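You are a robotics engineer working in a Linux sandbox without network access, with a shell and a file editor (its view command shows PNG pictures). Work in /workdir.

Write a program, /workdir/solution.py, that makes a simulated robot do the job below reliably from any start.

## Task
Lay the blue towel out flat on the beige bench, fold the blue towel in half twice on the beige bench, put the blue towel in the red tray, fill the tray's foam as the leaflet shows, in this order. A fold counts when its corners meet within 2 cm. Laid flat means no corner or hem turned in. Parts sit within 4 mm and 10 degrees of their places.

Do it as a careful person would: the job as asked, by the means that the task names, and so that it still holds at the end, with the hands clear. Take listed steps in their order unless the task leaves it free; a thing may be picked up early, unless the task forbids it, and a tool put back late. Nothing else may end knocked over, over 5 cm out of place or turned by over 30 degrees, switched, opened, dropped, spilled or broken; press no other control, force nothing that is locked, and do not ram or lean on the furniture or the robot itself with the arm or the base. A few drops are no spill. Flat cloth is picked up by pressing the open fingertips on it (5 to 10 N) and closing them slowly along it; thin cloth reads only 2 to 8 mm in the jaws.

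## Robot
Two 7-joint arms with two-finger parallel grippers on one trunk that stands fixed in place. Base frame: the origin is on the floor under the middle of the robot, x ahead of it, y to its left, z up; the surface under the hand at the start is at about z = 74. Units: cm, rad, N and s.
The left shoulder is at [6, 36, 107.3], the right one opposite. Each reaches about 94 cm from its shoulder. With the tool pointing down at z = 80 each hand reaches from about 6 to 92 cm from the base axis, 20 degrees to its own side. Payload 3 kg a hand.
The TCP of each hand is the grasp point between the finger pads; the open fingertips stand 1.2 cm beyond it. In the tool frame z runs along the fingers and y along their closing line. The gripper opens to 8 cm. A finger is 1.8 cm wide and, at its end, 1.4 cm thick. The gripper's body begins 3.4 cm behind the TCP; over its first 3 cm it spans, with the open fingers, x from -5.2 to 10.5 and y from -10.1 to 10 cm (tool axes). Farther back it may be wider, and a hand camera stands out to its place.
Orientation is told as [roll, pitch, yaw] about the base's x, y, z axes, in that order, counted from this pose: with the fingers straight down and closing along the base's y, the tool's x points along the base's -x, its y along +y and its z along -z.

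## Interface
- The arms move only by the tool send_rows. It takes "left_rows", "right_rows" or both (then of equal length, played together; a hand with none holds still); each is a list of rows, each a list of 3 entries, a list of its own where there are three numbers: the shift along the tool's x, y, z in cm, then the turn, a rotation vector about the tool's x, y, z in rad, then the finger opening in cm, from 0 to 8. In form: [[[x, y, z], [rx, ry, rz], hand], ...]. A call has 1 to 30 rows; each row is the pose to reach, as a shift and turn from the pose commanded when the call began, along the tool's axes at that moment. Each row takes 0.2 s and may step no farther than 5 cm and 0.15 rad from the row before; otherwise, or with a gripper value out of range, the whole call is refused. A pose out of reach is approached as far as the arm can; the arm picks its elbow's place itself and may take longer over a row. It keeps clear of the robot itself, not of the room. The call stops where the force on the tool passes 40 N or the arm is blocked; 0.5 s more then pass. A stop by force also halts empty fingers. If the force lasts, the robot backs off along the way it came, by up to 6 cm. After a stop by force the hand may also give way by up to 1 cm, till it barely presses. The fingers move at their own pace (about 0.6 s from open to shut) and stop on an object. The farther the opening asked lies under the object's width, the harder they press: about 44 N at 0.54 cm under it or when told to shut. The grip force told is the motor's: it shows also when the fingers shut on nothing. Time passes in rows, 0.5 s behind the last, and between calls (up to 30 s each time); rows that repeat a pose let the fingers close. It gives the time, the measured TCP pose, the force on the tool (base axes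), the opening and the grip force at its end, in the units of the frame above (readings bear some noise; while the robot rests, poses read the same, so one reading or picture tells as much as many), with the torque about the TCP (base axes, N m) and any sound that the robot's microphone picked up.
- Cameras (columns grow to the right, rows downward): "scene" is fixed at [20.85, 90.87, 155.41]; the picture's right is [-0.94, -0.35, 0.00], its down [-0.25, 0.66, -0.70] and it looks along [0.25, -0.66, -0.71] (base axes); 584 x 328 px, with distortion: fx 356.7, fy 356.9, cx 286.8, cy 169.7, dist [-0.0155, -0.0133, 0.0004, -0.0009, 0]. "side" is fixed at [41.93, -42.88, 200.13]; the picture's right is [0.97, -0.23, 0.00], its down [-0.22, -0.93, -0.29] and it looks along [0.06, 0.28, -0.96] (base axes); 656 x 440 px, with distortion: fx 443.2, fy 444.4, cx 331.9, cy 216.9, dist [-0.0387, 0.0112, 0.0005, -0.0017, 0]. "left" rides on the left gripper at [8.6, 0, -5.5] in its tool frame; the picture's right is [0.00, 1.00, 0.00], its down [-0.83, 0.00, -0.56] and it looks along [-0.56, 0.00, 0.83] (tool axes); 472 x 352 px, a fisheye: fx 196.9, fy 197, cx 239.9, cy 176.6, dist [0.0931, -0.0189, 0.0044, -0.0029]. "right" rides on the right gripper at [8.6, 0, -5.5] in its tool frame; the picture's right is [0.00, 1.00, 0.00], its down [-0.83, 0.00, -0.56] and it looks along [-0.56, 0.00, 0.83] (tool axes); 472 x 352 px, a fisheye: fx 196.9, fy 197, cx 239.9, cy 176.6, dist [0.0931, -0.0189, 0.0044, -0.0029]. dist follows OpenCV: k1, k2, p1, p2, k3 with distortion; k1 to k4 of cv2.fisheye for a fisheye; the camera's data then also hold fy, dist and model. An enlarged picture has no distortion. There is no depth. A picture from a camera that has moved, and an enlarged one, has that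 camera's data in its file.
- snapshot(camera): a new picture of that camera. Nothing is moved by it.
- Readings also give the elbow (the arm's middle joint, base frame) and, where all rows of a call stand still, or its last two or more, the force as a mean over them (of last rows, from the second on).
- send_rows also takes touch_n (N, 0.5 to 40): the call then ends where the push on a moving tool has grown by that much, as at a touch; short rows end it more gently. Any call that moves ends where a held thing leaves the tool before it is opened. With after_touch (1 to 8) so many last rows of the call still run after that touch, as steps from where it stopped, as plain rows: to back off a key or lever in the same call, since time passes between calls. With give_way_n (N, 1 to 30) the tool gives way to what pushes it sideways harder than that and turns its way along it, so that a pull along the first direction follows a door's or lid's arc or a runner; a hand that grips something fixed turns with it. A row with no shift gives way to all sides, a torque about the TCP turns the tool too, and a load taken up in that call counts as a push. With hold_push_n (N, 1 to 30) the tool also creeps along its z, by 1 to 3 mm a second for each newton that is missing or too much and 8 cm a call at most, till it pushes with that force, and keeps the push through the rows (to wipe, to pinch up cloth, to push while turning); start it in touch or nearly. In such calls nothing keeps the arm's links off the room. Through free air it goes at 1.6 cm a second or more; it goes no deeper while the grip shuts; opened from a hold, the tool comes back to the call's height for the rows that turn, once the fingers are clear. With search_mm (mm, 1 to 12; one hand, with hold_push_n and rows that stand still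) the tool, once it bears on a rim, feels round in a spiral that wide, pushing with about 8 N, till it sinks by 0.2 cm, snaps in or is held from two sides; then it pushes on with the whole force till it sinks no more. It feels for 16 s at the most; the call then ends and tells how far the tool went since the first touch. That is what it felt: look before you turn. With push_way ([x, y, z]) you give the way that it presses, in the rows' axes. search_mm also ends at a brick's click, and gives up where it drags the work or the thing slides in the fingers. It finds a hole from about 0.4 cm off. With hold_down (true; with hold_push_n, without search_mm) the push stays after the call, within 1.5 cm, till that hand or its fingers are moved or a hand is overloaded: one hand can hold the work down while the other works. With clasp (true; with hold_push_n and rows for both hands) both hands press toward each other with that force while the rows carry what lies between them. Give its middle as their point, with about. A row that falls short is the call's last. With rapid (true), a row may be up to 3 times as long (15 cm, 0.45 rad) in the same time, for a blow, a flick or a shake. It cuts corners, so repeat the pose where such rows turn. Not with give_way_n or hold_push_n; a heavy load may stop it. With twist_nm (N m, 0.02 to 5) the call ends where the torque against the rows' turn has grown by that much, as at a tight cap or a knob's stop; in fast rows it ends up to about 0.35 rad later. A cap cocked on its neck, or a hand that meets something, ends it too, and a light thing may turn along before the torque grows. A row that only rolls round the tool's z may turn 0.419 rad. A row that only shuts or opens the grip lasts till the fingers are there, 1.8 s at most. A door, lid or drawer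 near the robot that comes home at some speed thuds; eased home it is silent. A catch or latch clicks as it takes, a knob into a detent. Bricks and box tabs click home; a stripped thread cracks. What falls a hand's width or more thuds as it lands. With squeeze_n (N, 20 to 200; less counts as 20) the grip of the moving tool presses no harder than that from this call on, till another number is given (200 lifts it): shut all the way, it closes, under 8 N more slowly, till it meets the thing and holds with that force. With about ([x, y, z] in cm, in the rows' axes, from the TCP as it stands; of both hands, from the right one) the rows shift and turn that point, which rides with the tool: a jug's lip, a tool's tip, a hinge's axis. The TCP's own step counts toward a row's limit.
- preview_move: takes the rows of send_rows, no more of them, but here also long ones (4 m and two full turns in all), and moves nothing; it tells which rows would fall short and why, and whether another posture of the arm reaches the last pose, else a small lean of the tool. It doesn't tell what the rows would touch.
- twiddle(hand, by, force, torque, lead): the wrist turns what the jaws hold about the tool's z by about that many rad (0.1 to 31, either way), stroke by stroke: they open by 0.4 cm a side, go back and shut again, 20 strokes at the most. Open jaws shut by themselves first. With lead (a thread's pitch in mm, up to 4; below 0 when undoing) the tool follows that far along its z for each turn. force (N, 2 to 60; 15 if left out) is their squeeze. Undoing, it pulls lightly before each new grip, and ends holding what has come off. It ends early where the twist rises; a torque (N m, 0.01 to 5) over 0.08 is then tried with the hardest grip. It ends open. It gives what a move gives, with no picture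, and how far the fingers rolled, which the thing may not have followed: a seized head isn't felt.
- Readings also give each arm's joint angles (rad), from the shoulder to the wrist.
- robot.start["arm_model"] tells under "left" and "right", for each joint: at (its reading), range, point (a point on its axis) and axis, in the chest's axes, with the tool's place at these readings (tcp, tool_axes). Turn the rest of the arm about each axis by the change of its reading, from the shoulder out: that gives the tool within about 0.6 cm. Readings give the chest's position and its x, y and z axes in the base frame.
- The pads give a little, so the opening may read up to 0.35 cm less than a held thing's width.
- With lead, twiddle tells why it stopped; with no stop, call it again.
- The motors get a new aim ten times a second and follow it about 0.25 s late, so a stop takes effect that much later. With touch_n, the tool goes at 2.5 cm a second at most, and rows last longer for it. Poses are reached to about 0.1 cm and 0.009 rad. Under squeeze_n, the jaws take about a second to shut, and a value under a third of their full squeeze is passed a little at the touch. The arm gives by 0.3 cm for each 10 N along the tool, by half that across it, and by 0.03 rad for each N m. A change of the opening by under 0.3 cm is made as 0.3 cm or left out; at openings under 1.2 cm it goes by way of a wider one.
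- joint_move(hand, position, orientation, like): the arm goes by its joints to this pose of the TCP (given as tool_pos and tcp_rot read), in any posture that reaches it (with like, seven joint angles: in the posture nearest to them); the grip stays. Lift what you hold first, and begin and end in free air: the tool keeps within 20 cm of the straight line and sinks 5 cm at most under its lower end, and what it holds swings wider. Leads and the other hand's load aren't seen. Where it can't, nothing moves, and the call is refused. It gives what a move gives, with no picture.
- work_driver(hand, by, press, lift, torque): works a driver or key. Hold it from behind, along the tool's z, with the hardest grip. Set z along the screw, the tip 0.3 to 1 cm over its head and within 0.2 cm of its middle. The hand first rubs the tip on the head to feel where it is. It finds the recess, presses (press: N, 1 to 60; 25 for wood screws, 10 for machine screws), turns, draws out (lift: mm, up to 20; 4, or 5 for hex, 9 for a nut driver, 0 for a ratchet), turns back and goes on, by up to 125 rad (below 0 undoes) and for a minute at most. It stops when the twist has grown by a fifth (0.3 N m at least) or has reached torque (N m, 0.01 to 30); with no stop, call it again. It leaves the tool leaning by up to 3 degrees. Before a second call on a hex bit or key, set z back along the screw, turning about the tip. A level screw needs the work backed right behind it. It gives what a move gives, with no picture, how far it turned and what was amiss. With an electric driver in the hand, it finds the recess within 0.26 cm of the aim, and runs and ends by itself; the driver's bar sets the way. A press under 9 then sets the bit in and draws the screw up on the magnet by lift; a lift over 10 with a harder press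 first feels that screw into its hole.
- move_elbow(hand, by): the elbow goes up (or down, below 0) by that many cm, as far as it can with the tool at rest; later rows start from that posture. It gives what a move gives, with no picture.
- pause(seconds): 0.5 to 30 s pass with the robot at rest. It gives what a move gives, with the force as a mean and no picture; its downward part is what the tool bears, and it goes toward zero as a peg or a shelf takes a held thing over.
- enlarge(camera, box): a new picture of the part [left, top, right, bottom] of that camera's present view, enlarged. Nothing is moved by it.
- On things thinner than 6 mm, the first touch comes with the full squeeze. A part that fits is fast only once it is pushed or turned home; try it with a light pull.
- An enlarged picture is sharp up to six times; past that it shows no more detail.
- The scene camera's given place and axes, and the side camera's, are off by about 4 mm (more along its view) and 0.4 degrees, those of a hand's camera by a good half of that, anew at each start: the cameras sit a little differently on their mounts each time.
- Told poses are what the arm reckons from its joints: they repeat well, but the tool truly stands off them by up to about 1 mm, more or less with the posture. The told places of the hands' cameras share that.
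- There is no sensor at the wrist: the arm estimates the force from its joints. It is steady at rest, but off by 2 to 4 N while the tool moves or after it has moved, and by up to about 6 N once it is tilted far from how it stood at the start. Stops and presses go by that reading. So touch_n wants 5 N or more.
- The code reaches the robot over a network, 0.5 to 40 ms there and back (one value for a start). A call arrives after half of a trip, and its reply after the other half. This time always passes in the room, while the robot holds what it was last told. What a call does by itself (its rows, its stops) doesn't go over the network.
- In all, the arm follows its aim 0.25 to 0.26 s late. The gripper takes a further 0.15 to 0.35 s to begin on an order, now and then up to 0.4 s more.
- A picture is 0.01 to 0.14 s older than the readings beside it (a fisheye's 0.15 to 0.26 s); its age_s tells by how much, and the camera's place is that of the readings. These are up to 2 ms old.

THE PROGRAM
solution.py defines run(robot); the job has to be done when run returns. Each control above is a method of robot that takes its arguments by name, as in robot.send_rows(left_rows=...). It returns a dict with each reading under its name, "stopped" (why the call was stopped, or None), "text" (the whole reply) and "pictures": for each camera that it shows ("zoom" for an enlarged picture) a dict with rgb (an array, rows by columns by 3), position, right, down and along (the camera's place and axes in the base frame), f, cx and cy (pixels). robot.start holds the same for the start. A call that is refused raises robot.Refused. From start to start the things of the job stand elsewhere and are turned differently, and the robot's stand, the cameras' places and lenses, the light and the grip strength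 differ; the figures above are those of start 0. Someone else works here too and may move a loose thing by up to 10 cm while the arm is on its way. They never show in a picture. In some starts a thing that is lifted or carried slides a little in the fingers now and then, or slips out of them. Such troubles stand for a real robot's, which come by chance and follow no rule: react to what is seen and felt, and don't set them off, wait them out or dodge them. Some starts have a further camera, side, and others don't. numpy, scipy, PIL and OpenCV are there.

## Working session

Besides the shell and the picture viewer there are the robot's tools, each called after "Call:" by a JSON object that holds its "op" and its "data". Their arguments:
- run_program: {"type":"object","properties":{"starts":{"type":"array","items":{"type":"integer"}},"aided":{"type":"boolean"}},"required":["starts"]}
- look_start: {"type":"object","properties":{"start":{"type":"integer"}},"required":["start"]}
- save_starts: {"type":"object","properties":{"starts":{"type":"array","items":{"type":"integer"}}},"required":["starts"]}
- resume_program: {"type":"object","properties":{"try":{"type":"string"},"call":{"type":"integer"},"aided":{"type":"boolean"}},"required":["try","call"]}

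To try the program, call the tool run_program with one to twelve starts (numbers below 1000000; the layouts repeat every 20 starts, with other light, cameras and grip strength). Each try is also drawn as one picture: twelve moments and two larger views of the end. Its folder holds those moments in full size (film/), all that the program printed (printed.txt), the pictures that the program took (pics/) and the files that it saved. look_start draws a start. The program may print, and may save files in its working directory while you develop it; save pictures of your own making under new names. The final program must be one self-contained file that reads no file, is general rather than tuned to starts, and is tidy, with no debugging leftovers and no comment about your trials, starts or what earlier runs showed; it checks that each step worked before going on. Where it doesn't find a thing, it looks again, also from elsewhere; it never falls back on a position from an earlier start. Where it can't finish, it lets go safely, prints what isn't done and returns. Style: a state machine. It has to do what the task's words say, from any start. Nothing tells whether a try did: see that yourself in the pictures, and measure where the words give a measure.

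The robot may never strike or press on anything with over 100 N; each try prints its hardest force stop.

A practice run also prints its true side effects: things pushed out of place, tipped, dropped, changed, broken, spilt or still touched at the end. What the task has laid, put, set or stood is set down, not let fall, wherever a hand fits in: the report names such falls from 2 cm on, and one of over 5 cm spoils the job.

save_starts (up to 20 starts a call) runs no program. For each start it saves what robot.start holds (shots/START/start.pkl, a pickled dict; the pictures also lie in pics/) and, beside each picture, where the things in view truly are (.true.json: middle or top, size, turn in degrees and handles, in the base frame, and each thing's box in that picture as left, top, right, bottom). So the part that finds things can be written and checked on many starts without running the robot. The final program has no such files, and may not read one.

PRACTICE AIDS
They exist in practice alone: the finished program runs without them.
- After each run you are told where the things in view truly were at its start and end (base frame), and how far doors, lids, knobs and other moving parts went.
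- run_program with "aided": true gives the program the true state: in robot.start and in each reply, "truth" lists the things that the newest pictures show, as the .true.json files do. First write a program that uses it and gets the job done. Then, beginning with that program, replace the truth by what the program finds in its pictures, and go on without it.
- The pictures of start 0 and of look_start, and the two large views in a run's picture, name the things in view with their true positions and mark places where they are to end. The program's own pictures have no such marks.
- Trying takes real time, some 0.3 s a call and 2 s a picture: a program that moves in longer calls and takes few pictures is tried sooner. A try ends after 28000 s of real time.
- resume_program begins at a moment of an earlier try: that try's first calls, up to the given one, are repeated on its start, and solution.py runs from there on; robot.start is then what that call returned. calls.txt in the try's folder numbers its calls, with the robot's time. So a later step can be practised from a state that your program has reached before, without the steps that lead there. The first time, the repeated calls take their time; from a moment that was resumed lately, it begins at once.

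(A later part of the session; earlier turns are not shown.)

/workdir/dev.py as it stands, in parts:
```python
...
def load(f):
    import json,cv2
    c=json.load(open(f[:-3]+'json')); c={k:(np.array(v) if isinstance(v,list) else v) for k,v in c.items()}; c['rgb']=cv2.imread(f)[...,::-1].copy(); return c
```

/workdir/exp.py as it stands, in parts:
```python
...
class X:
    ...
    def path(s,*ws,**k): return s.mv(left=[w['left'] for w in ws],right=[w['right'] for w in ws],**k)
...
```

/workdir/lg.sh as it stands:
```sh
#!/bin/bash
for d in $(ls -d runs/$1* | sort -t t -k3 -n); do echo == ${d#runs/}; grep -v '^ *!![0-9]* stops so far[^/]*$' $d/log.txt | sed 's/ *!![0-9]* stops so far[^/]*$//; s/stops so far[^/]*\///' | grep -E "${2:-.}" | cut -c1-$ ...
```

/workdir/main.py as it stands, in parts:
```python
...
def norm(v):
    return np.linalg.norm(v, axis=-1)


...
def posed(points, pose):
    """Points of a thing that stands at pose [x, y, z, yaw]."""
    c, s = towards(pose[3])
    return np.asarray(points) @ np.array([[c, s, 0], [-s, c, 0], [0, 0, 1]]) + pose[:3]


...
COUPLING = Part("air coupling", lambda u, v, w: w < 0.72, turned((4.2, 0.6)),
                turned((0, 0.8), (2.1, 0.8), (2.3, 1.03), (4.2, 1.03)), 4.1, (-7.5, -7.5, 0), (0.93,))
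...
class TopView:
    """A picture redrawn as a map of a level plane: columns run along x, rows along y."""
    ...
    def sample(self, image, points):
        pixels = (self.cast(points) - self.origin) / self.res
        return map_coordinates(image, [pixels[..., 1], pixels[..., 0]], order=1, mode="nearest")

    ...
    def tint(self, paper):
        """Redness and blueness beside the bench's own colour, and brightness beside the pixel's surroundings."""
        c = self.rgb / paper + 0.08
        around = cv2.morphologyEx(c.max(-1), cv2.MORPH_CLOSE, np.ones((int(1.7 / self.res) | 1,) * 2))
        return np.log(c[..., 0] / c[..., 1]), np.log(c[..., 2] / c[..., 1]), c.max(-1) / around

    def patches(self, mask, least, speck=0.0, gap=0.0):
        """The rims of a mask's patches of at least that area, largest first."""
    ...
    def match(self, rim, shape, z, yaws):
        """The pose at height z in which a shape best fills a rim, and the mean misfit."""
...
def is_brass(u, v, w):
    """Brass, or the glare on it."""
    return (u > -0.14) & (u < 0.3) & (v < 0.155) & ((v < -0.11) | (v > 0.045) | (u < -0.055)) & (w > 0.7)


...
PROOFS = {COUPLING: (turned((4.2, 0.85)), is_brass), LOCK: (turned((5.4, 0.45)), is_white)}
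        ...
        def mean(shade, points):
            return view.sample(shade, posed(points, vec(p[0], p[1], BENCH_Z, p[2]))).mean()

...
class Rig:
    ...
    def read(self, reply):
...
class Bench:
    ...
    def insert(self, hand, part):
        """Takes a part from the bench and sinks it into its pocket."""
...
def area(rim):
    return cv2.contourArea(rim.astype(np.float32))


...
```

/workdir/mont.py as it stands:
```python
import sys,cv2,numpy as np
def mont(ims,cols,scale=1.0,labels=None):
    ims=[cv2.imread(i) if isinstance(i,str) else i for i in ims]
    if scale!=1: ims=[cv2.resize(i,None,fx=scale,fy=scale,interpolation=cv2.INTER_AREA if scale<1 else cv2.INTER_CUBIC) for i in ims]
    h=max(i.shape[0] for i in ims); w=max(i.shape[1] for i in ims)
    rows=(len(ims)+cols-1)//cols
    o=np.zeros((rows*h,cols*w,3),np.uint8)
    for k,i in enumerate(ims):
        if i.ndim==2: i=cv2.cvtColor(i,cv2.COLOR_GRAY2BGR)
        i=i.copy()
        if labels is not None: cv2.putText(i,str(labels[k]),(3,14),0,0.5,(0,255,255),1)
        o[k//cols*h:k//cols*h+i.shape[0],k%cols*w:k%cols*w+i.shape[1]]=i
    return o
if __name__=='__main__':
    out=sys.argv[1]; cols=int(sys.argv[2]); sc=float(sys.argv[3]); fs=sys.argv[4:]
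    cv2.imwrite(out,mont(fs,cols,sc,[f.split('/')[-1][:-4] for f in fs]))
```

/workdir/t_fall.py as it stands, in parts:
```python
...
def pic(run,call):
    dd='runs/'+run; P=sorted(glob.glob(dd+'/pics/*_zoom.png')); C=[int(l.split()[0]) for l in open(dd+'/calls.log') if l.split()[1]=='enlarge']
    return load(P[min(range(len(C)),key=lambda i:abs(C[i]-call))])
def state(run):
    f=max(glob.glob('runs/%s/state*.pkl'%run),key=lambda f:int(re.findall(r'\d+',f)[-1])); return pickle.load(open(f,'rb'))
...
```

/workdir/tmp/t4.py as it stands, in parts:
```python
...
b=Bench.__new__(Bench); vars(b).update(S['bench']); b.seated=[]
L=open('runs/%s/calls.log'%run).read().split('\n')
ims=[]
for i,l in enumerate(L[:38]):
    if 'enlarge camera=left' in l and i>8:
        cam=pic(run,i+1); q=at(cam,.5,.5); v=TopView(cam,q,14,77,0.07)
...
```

View /workdir/tmp/a.png

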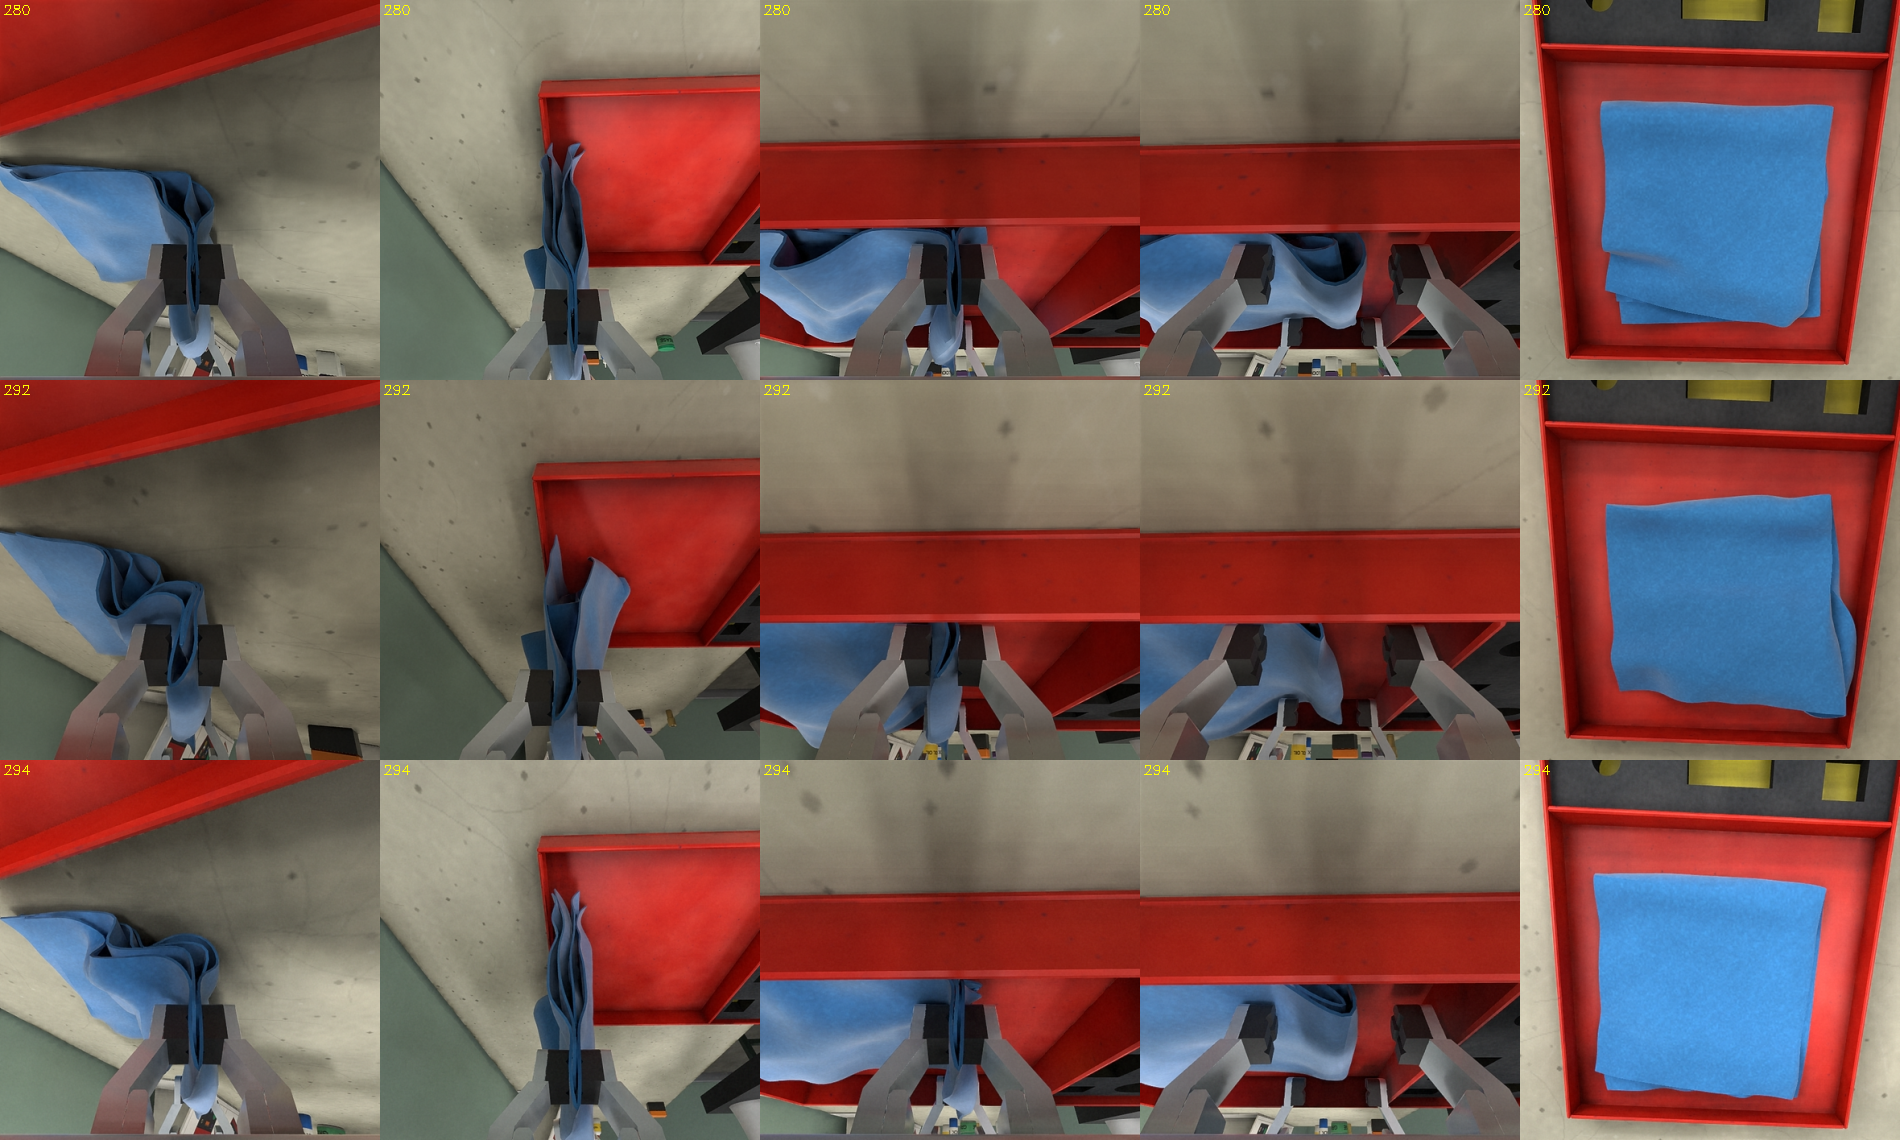

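```bash
cd /workdir && for s in 283 293 296; do ./lg.sh 085_start$s '.' 175 | sed -n '1p;/>> make_room/,$p' | grep -v -E '>> (make_room|assess)|^\[(end|lifted|arc|down|open)|in tray|END' | sed -E 's/ #[0-9]+ t[0-9]+\/([0-9]+)/ \1s/; s/fill [0-9.]+ gap/gap/'; done
```

```text
== 085_start283
[look0] 165s (23.7 25.0 0.2) (31.2 18.7 1.2) (24.2 10.2 0.7) (11.8 31.4 0.1) 0.28 top 5.9 
   neat False [18.34 14.69] area 300 gap 4.6 groove 18.0 15.8 c [19.7  10.47] -0.58
>> spread @53 t96
>> shake_out @53 t96
  tip right [16.4  4.4  1.1  1.1 -0.   0. ]
  press [(0.27, 8)] lifted [0.17]
[look0] 299s (16.1 26.8 0.2) (20.0 17.6 0.1) (16.4 -2.7 0.1) (13.1 13.2 0.1) 0.38 top 4.5 
   neat False [14.65 25.17] area 405 gap 6.6 groove 6.5 5.8 c [13.14 -0.01] -0.66
>> spread @69 t124
  hem 2.5 [array([14.2, 14.6,  1.1, -2.5,  0. , -0. ]), array([  8.5, -13. ,   1.1,   2. ,  -0. ,  -0. ])]
  press [(0.3, 4), (0.29, 10)] lifted [0.38, 0.35]
  span 30.0 [-1 -1 -1 -1 -1 -1  1  0]
  far left 12  far right 9
[look0] 565s (5.6 29.2 0.4) (25.5 12.7 0.1) (10.0 -8.0 2.3) (12.9 2.6 0.1) 0.51 top 5.6 
   neat False [21.21 24.56] area 550 gap 7.1 groove 1.6 1.6 c [ 9.65 -3.33] -0.63
>> spread @96 t179
  hem 2.4 [array([ 6. , 14.5,  1.1, -0.9,  0. ,  0. ]), array([23.2,  0.2,  1.1,  2.5, -0. , -0. ])]
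  press [(0.41, 11), (0.29, 4)] lifted [0.24, 0.24]
  span 24.5 [ 2  1 26]
[look0] 752s (2.6 23.1 0.3) (1.1 -1.0 0.9) (34.8 -2.7 0.1) (32.5 18.5 3.0) 0.79 top 3.0 
   neat False [32.31 26.55] area 861 gap 1.8 groove 7.4 6.6 c [18.13 -0.49] -0.05
>> shake_out @113 t216
  tip left [ 5.2 12.9  1.1 -0.9  0.   0. ]
  press [(0.24, 6)] lifted [0.0]
Setback in 'shake_out': a hand missed the towel
[look0] 829s (3.1 23.4 0.3) (1.1 -0.8 0.9) (34.7 -2.7 0.1) (32.5 18.5 2.9) 0.79 top 2.9 
   neat False [32.19 26.47] area 854 gap 1.8 groove 7.9 7.2 c [18.12 -0.58] -0.06
>> spread @133 t248
  hem 4.0 [array([  3.5, -11.4,   1.1,  -1.6,   0. ,  -0. ]), array([ 32.9, -13. ,   1.1,   1.5,  -0. ,   0. ])]
  press [(0.28, 6), (0.31, 5)]  !!138 stopped in row 4 (left hand): the held thing left the tool
 lifted [0.17, 0.24]
  !!142 stopped in row 10 (right hand):  limit at 40 N
Setback in 'spread': a move was cut short
[look0] 974s (4.5 19.6 0.4) (3.2 19.8 0.3) (18.8 4.3 0.6) (30.4 4.6 1.3) 0.27 top 5.0 
   neat False [26.51  9.33] area 275 gap 3.9 groove 18.2 14.6 c [18.    0.01] -0.74
>> spread @154 t289
  hem 3.0 [array([ 9.3, 11.3,  1.1, -0.8,  0. ,  0. ]), array([30.9, -3.8,  1.1,  1.2, -0. ,  0. ])]
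  press [(0.57, 12), (0.35, 4)] lifted [0.24, 0.32]
  span 30.0 [-1 -2  0  0 -1  1 -1  0]
  far left 16  far right 7
[look0] 1198s (13.5 26.3 1.1) (13.4 28.8 0.1) (24.7 6.0 0.9) (1.8 -3.4 0.1) 0.46 top 2.9 
   neat False [16.83 27.07] area 495 gap 2.9 groove 11.9 10.9 c [11.32  0.97] 0.15
>> shake_out @179 t330
  tip left [ 4.5 14.7  1.1 -1.1  0.   0. ]
  press [(0.25, 8)]  !!187 stopped in row 4 (left hand): the held thing left the tool
 lifted [0.0]
Setback in 'shake_out': a hand missed the towel
[look0] 1276s (13.1 26.6 0.8) (13.4 29.1 0.1) (24.7 6.0 0.9) (1.9 -3.4 0.1) 0.48 top 2.4 
   neat False [16.89 27.51] area 499 gap 2.9 groove 11.8 10.9 c [11.25  1.21] 0.16
Giving up on 'spread'.
>> tidy @199 t362
Not done: lay the towel flat; fold it twice; put it in the tray; fill the foam
== 085_start293
[look0] 89s (29.2 17.4 0.1) (35.0 11.9 1.6) (29.6 4.5 1.1) (16.8 24.1 0.1) 0.31 top 5.8 
   neat False [19.12 17.28] area 333 gap 3.6 groove 17.8 16.0 c [23.24  2.89] -0.24
>> spread @33 t48
  hem 3.5 [array([17. , 10.4,  1.1, -1.8,  0. , -0. ]), array([28.4, -6. ,  1.1,  1.5, -0. ,  0. ])]
  press [(0.24, 5), (0.26, 7)] lifted [0.3, 0.27]
  span 26.0 [-1  0  2  6]
[look0] 261s (35.1 28.9 0.1) (34.0 -4.7 0.1) (2.8 -2.2 0.3) (3.8 27.6 0.1) 0.89 top 2.9 
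   neat False [30.87 31.08] area 958 gap 1.4 groove 0.3 0.1 c [19.51  0.46] -0.01
>> spread @53 t86
  hem 4.1 [array([33.7, 14.6,  1.1, -1.5,  0. ,  0. ]), array([ 6.1, 14.4,  1.1,  1.5, -0. ,  0. ])]
  press [(0.3, 6), (0.26, 9)] lifted [0.0, 0.24]
Setback in 'spread': a hand missed the towel
[look0] 347s (33.6 29.6 0.1) (34.1 -3.9 0.1) (2.3 -2.1 0.1) (2.0 28.5 0.1) 0.92 top 2.7 
   neat False [31.6 31.7] area 995 gap 1.2 groove 0.0 0.0 c [18.3   0.84] 0.01
>> shake_out @70 t117
  tip left [  5.4 -12.9   1.1  -1.3   0.    0. ]
  press [(0.26, 8)] lifted [0.24]
[look0] 473s (32.0 24.3 0.6) (22.8 17.8 0.1) (5.2 -5.3 0.1) (16.3 20.2 0.1) 0.37 top 3.0 
   neat False [26.85 13.56] area 382 gap 6.1 groove 6.7 4.4 c [19.92  1.47] 0.64
>> spread @84 t153
  hem 1.5 [array([16.5,  7.6,  1.1, -1.9,  0. , -0. ]), array([  7.4, -13.9,   1.1,   1.3,  -0. ,   0. ])]
  press [(0.4, 10), (0.27, 6)]  !!89 stopped in row 3 (left hand): the held thing left the tool
 lifted [0.41, 0.32]
  span 27.0 [ 0 -1 -1  4  8]
  far left 56  far right 17
[look0] 712s (27.0 30.7 0.3) (9.4 24.7 0.1) (3.1 -4.5 0.8) (4.0 25.8 0.1) 0.39 top 3.5 
   neat False [15.02 24.95] area 414 gap 6.0 groove 1.7 0.2 c [10.02  8.07] -0.72
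>> spread @106 t198
  hem 3.0 [array([ 4.4, 13.5,  1.1, -1.7,  0. , -0. ]), array([  4.2, -14. ,   1.1,   2. ,  -0. ,  -0. ])]
  press [(0.42, 12), (0.23, 8)] lifted [0.35, 0.27]
  span 30.0 [ 0  0  0 -2  1  3  3  5]
  far left 30  far right 1
[look0] 974s (25.8 33.4 0.5) (8.2 25.3 0.1) (4.8 -4.5 0.1) (2.5 26.8 0.1) 0.42 top 3.1 
   neat False [14.48 27.21] area 430 gap 5.0 groove 0.5 0.0 c [9.05 7.67] -0.54
>> shake_out @132 t247
  tip left [24.5 19.3  1.1 -2.3  0.  -0. ]
  press [(0.28, 7)] lifted [0.19]
[look0] 1121s (5.2 -1.5 3.9) (27.1 12.8 0.7) (18.4 27.6 0.1) (14.8 15.0 3.5) 0.36 top 3.9 
   neat False [12.26 29.31] area 384 gap 3.5 groove 21.9 17.8 c [15.96 -3.97] -0.53
>> spread @146 t280
  hem 3.7 [array([25.3, -2.5,  1.1, -2.4,  0. , -0. ]), array([  4.7, -17.2,   1.1,   1.8,  -0. ,  -0. ])]
  press [(0.6, 12), (0.43, 13)] lifted [0.24, 0.19]
  span 27.0 [-3  0  1  0  2]
  far left 300  far right 270
[look0] 1340s (-0.9 -1.9 -11.7) (-1.1 28.4 -6.9) (24.6 26.1 0.4) (18.0 -5.1 0.1) 0.74 top 1.1 
   neat False [23.6  32.25] area 756 gap 1.7 groove 0.0 0.0 c [10.39 -0.98] -0.13
>> draw_out @168 t322
  press [(0.22, 4), (0.17, 6)] drawn [array([-1.2, -0.5,  2.1]), array([-1.2, -1.4,  4.9])] -13.123331685638504
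[look0] 1390s (1.9 -5.5 0.1) (1.8 27.7 0.1) (35.5 28.6 0.2) (33.6 -3.4 0.1) 1.0 top 1.1 
   neat False [33.02 32.87] area 1085 gap 1.4 groove 0.0 0.0 c [18.24 -0.58] 0.02
Giving up on 'spread'.
>> tidy @175 t338
Not done: lay the towel flat; fold it twice; put it in the tray; fill the foam
== 085_start296
[look0] 170s (19.0 24.8 0.1) (26.2 18.9 1.0) (19.8 10.5 0.1) (6.1 31.4 0.1) 0.32 top 5.6 
   neat False [19.29 17.41] area 342 gap 2.9 groove 16.0 14.0 c [14.71  9.04] 0.11
>> spread @57 t96
  hem 3.6 [array([ 8.7, 16.3,  1.1, -1.9,  0. , -0. ]), array([19.9,  0.3,  1.1,  1.5, -0. ,  0. ])]
  press [(0.32, 8), (0.24, 6)] lifted [0.24, 0.24]
  span 29.0 [ 3  1  2  1  1  7 16]
  far left 314  far right 336
[look0] 362s (23.2 32.1 0.4) (25.9 -1.1 0.1) (-1.3 -3.4 -6.5) (-1.1 28.8 -8.1) 0.8 top 0.7 
   neat False [25.8  32.22] area 829 gap 1.1 groove 0.0 0.0 c [12.46  2.22] 0.06
>> draw_out @80 t133
  press [(0.22, 5), (0.16, 5)] drawn [array([-2.2,  0.1,  4.7]), array([-1.3, -0.2,  3.5])] -14.108950894353772
[look0] 401s (33.9 29.3 0.3) (34.7 -4.0 0.1) (0.8 -4.7 0.5) (0.8 28.4 0.2) 1.0 top 0.8 
   neat True [32.9  32.58] area 1072 gap 0.5 groove 0.0 0.0 c [18.18  0.08] 0.00
>> fold_once @87 t148
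  place [7.5 6.1 2.6 2.8]
  press [(0.31, 7), (0.24, 4)] lifted [0.22, 0.24]
  span 30.2 [1 2 8]
[look1] 589s (30.8 -0.9 1.0) (-1.6 8.5 0.4) (-2.1 9.1 0.4) (29.2 -1.6 0.1) 0.52 top 1.2 meet 1.7
   neat True [33.38 16.1 ] area 538 gap 1.1 groove 0.0 0.0 c [17.43 -1.04] -0.33
>> fold_twice @104 t188
  jut 1.18 edge 0.09
  aside 6 7.0 [-0.24  0.08]  press [(0.36, 5), (0.23, 6)]  !!110 stopped in row 13 (right hand):  limit at 40 N
  press [(0.27, 11)]  !!115 stopped in row 4 (left hand):  limit at 40 N
  !!116 stopped in row 3 (left hand): the held thing left the tool
 shut [0.29, 0.34] lifted [0.29, 0.29]
  corner [-1.85  1.07]
   seen [28.96 -0.79]
[look2] 874s (28.9 -0.4 0.4) (31.0 -2.0 0.1) (28.7 -0.8 0.8) (28.9 -1.4 0.1) 0.26 top 2.6 MEET 2.7
   neat False [17.04 16.4 ] area 276 gap 1.5 groove 6.3 5.5 c [25.84 -3.79] -0.33
Setback in 'fold_twice': the second fold is not neat
[look0] 898s (28.9 -0.4 0.4) (31.0 -2.0 0.1) (28.7 -0.8 0.8) (28.9 -1.4 0.1) 0.26 top 2.6 MEET 2.7
   neat False [16.97 16.41] area 274 gap 1.6 groove 4.2 3.6 c [25.88 -3.83] -0.32
>> shake_out @140 t250
  tip left [21.9  4.2  1.3 -1.2 -0.2 -0.1]
  press [(0.22, 6)] lifted [0.0]
Setback in 'shake_out': a hand missed the towel
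[look0] 981s (28.9 -0.4 0.4) (31.0 -2.0 0.1) (28.7 -0.8 1.0) (28.9 -1.4 0.1) 0.27 top 2.6 MEET 2.7
   neat False [17.03 16.32] area 274 gap 1.6 groove 5.6 4.8 c [25.95 -3.73] -0.34
>> spread @160 t282
  hem 3.9 [array([21.9,  4.5,  1.1, -2. ,  0. , -0. ]), array([ 30.6, -11.5,   1.1,   1.2,  -0. ,   0. ])]
  press [(0.5, 8), (0.53, 10)] lifted [0.41, 0.0]
Setback in 'spread': a hand missed the towel
[look0] 1092s (28.8 -0.3 0.4) (31.0 -1.6 0.1) (30.0 -1.0 0.8) (28.5 -1.3 0.1) 0.26 top 2.5 MEET 2.6
   neat False [16.62 16.07] area 265 gap 1.4 groove 0.5 0.0 c [25.71 -3.18] -0.36
>> shake_out @177 t316
  tip left [21.8  4.8  1.3 -1.3 -0.2 -0.1]
  press [(0.26, 6)] lifted [0.31]
[look0] 1283s (19.4 9.9 0.1) (21.5 0.7 0.1) (17.0 -1.7 0.1) (17.5 11.7 1.3) 0.2 top 4.8 meet 5.1
   neat False [13.25 16.23] area 215 gap 3.2 groove 11.2 7.1 c [ 14.55 -10.65] 0.03
>> spread @192 t355
  hem 1.5 [array([19.9, -5.1,  1.1, -2.6,  0. , -0. ]), array([  8.5, -12.8,   1.1,   1. ,  -0. ,   0. ])]
  press [(0.55, 11), (0.63, 15)]  !!197 stopped in row 2 (left hand): the held thing left the tool
  !!198 stopped in row 3 (left hand): the held thing left the tool
 lifted [0.43, 0.26]
  !!203 stopped in row 2 (left hand):  limit at 42 N
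Setback in 'spread': a move was cut short
[look0] 1558s (6.8 21.1 0.1) (17.4 2.5 0.1) (12.8 6.1 0.1) (9.1 7.0 0.1) 0.23 top 6.7 meet 5.8
   neat False [11.14 22.13] area 249 gap 1.4 groove 7.9 6.5 c [ 8.65 -4.91] 0.42
>> shake_out @215 t406
  tip left [ 7.9  6.   1.1 -1.5  0.   0. ]
  press [(0.35, 10)] lifted [0.31]
[look0] 1695s (8.0 0.5 0.3) (19.7 16.1 0.4) (28.2 17.8 0.9) (16.9 18.2 0.1) 0.37 top 4.3 
   neat False [16.29 22.77] area 390 gap 6.3 groove 10.2 7.5 c [20.99 -6.17] -0.35
>> spread @229 t442
  hem 2.9 [array([32.7, -3. ,  1.1, -2.1,  0. , -0. ]), array([ 11.4, -17. ,   1.1,   1.6,  -0. ,  -0. ])]
  press [(0.68, 12), (0.31, 7)] lifted [0.24, 0.48]
  span 27.0 [1 2 3 5 7]
  far left 186  far right 165
[look0] 1903s (-0.4 3.6 -4.6) (4.8 15.1 0.1) (9.9 29.0 0.4) (23.2 4.8 1.1) 0.61 top 2.5 
   neat False [20.81 28.58] area 600 gap 4.9 groove 0.0 0.0 c [8.76 0.92] 0.40
>> draw_out @250 t486
  press [(0.21, 8), (0.19, 2)] drawn [array([-1.47, -0.82,  2.16]), array([-1.49,  0.32,  4.18])] -12.292087941741283
[look0] 1967s (3.9 4.7 0.1) (13.4 15.8 0.1) (31.2 29.7 0.1) (36.0 -1.3 0.9) 0.82 top 2.9 
   neat False [30.27 29.07] area 873 gap 7.1 groove 0.0 0.0 c [20.62  1.35] -0.07
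>> spread @258 t504
  hem 3.9 [array([ 5.7, -9.5,  1.1, -1.7,  0. , -0. ]), array([ 34.5, -12.3,   1.1,   1.7,  -0. ,  -0. ])]
  press [(0.42, 7), (0.26, 6)] lifted [0.22, 0.24]
  span 26.0 [1 1 1 8]
[look0] 2126s (4.7 23.3 0.1) (23.9 28.3 0.1) (34.9 1.6 0.1) (3.7 -1.9 0.1) 0.76 top 4.1 
   neat False [28.51 29.4 ] area 826 gap 3.3 groove 3.8 1.9 c [19.21  2.26] 0.13
Giving up on 'spread'.
>> tidy @276 t544
Not done: lay the towel flat; fold it twice; put it in the tray; fill the foam
```

```bash
cd /workdir && cat > looks.py <<'EOF'
import glob,cv2,sys,pickle,re
import numpy as np
from mont import mont
cols,sz=map(int,sys.argv[1:3]); ims=[]
for d in sys.argv[3:]:
    dd=glob.glob(f'runs/{d}*')[0]
    for f in sorted(glob.glob(dd+'/look*.pkl'),key=lambda f:int(re.findall(r'\d+',f)[-1])):
        (rim,rgb,o),T=pickle.load(open(f,'rb')); i=rgb[...,::-1].copy()
        if 'blue towel' in T:
            for c in T['blue towel']['own_corners']: cv2.circle(i,tuple(((np.array(c[:2])-o)/.1).astype(int)),7,(0,0,255),2)
        i=cv2.resize(i[::-1],(sz,sz),interpolation=cv2.INTER_AREA); cv2.putText(i,dd.split('start')[1]+':'+re.findall(r'\d+',f)[-1],(3,14),0,.45,(0,255,255),1); ims.append(i)
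cv2.imwrite('tmp/a.png',mont(ims,cols))
EOF
python looks.py 8 245 085_start283 085_start293 085_start296 085_start280
```

```text
(no output)
```

View /workdir/tmp/a.png

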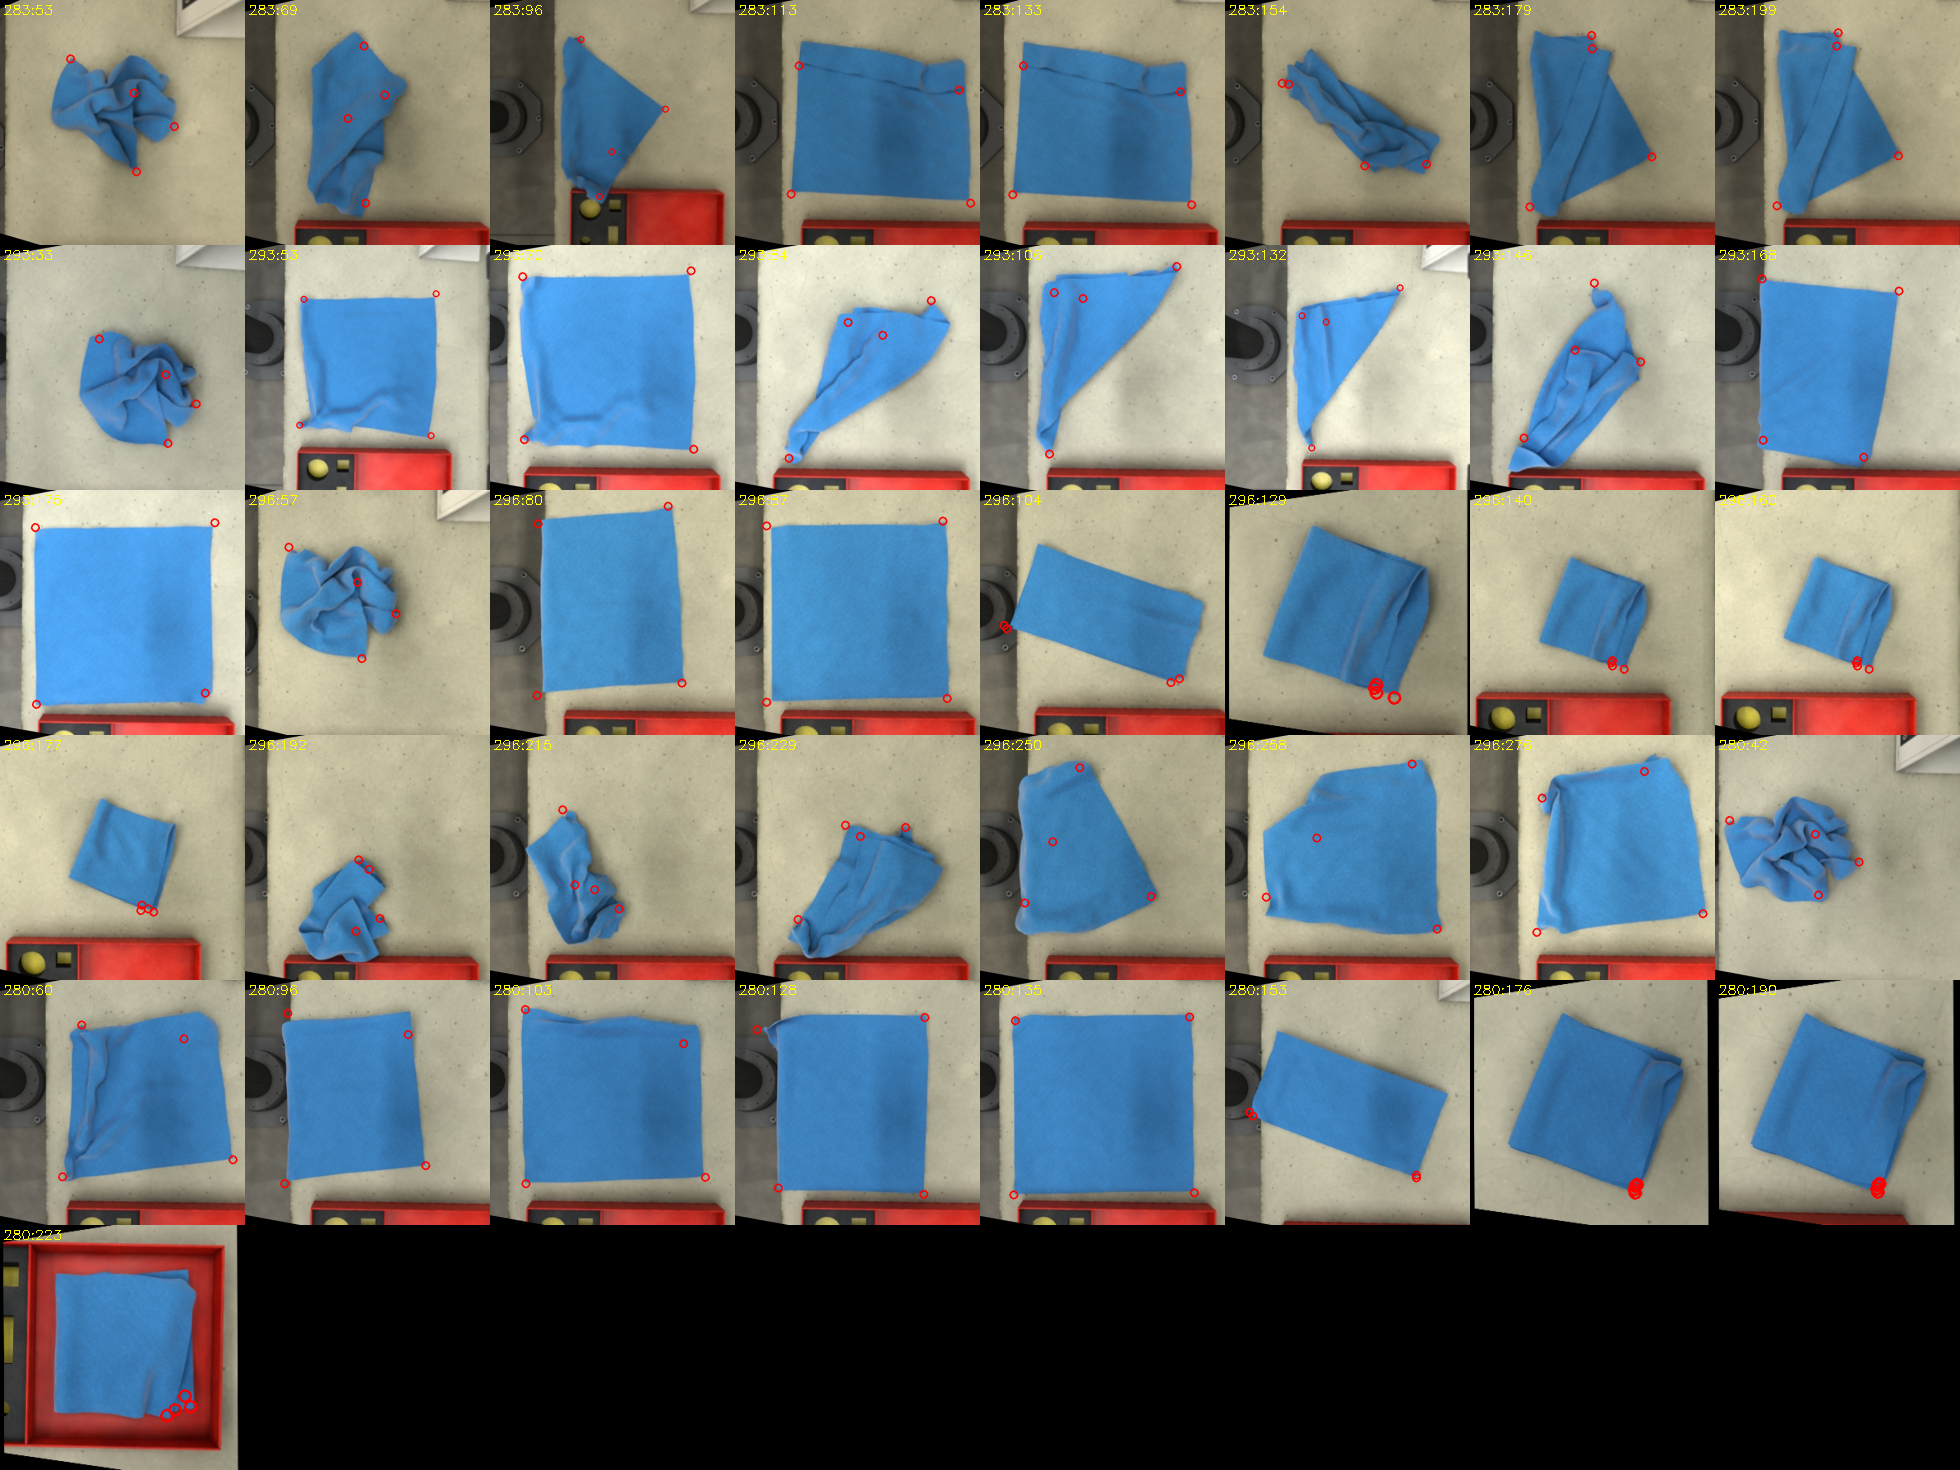

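```bash
cd /workdir && ./lg.sh 085_start280 | sed -n '/take l thr/,$p' | head -14; ./lg.sh 085_start294 | sed -n '/take l thr/,$p' | head -12;  grep -n 'cut short\|limit at\|out of reach' runs/085_start294/calls.log | cut -c1-400 | tail -3; cat > tmp/t5.py <<'EOF'
import sys; sys.path.insert(0,'/workdir')
from t_fall import *
import main
run='085_start280'; S=state(run); paper=S['bench']['paper']['left']; print(paper); ims=[]
L=open('runs/%s/calls.log'%run).read().split('\n')
cs=[i+1 for i,l in enumerate(L) if 'enlarge camera=left' in l and 304<i<335]
for c in cs:
    cam=pic(run,c); q=(46.4,45.1); v=TopView(cam,q,6,77,0.05); t=v.tint(paper)
    if v.seen.mean()<0.6: continue
    ims.append(v.rgb[...,::-1].astype(np.uint8))
    for rim in v.patches(COUPLING.colour(*t),0.3,speck=.25,gap=.1):
        pose,mis=v.match(rim,COUPLING.marker,74,[0.]); 
        if norm(pose[:2]-q)<2:
            ring=posed(PROOFS[COUPLING][0],pose)
            print(c,pose,mis,area(rim),is_brass(*(v.sample(x,ring) for x in t)).mean()); print([np.round(v.sample(x,ring)[::4],2) for x in t],[v.sample(v.rgb[...,k],ring).mean() for k in range(3)])
cv2.imwrite('tmp/a.png',mont(ims,5))
EOF
python tmp/t5.py
```

```text
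take l thr 0.6 [56.8 30.6 78.4 -0.2  0.   0. ] -1.1 in [ 0.05 -0.05 -0.07] 2.22 >> seat @303 t582
seat [ 0.06 -0.05]
>> fill @304 t582
Setback in 'fill': the air coupling does not stand where it did
>> dock @311 t592
  fallen air [46.7  42.97 74.    1.72] 0.59 False
gauge [56.8  -9.63 -0.01 -0.03 -0.   -0.01 -0.    0.    0.  ] 0.024
>> fill @333 t623
Setback in 'fill': the air coupling does not stand where it did
>> dock @339 t632
  fallen air [46.66 43.04 74.    1.7 ] 0.60 False
gauge [56.78 -9.6  -0.01  0.01 -0.    0.03  0.   -0.   -0.  ] 0.019
>> fill @361 t661
Setback in 'fill': the air coupling does not stand where it did
take l thr 0.6 [56.  30.9 78.4 -0.1  0.   0. ] -1.1 in [ 0.03 -0.03  1.85] 2.2   search [ 0.09 -0.4   0.03] [ 0.06 -1.08  8.13] 2.2 >> seat @252 t506
seat [-0.02 -0.22]
>> fill @253 t506
take l air 0.9 [49.2 49.2 77.5 -1.3 -0.3 -0.1] -3.7   !!260 stopped in row 22 (left hand): the held thing left the tool
Setback in 'fill': a move was cut short
>> dock @264 t529
  fallen air [55.13  7.62 74.   -1.34] 0.72 False
  fallen air [55.13  7.69 74.   -1.34] 0.72 False
gauge [ 56.91 -10.14  -0.01  -0.01  -0.02   0.01  -0.     0.    -0.01] 0.019
>> fill @286 t560
  fallen air [55.56  7.81 74.   -1.45] 0.56 False
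take l air 0.9 [55.8  6.  77.5 -1.6 -0.3 -0. ] -3.7 in [-0.11  0.04 -0.11] 2.05 >> seat @296 t584
[162.83 159.02 142.15]
307 [46.41 44.9  74.    0.01] 0.01155446205426116 1.2175005149838398 0.53125
[array([ 0.02,  0.03,  0.  , -0.01, -0.01, -0.01, -0.01,  0.01], dtype=float32), array([-0.18, -0.18, -0.12, -0.05,  0.04, -0.01, -0.09, -0.14], dtype=float32), array([1., 1., 1., 1., 1., 1., 1., 1.], dtype=float32)] [242.94206, 236.77644, 192.86612]
322 [46.68 45.05 74.    0.08] 0.02295921162629891 1.1662511253525736 1.0
[array([0.11, 0.09, 0.1 , 0.1 , 0.11, 0.11, 0.11, 0.12], dtype=float32), array([-0.32, -0.28, -0.27, -0.3 , -0.31, -0.33, -0.34, -0.34], dtype=float32), array([0.88, 0.88, 0.88, 0.86, 0.84, 0.89, 0.86, 0.89], dtype=float32)] [115.9164, 100.386116, 62.604725]
335 [46.39 44.98 74.    0.08] 0.01068717241991307 1.2174981308053248 0.4375
[array([ 0.01,  0.01, -0.01, -0.01, -0.01, -0.01,  0.  ,  0.01], dtype=float32), array([-0.14, -0.14, -0.06, -0.01,  0.03, -0.04, -0.11, -0.14], dtype=float32), array([1., 1., 1., 1., 1., 1., 1., 1.], dtype=float32)] [237.21918, 232.31189, 191.19254]
```

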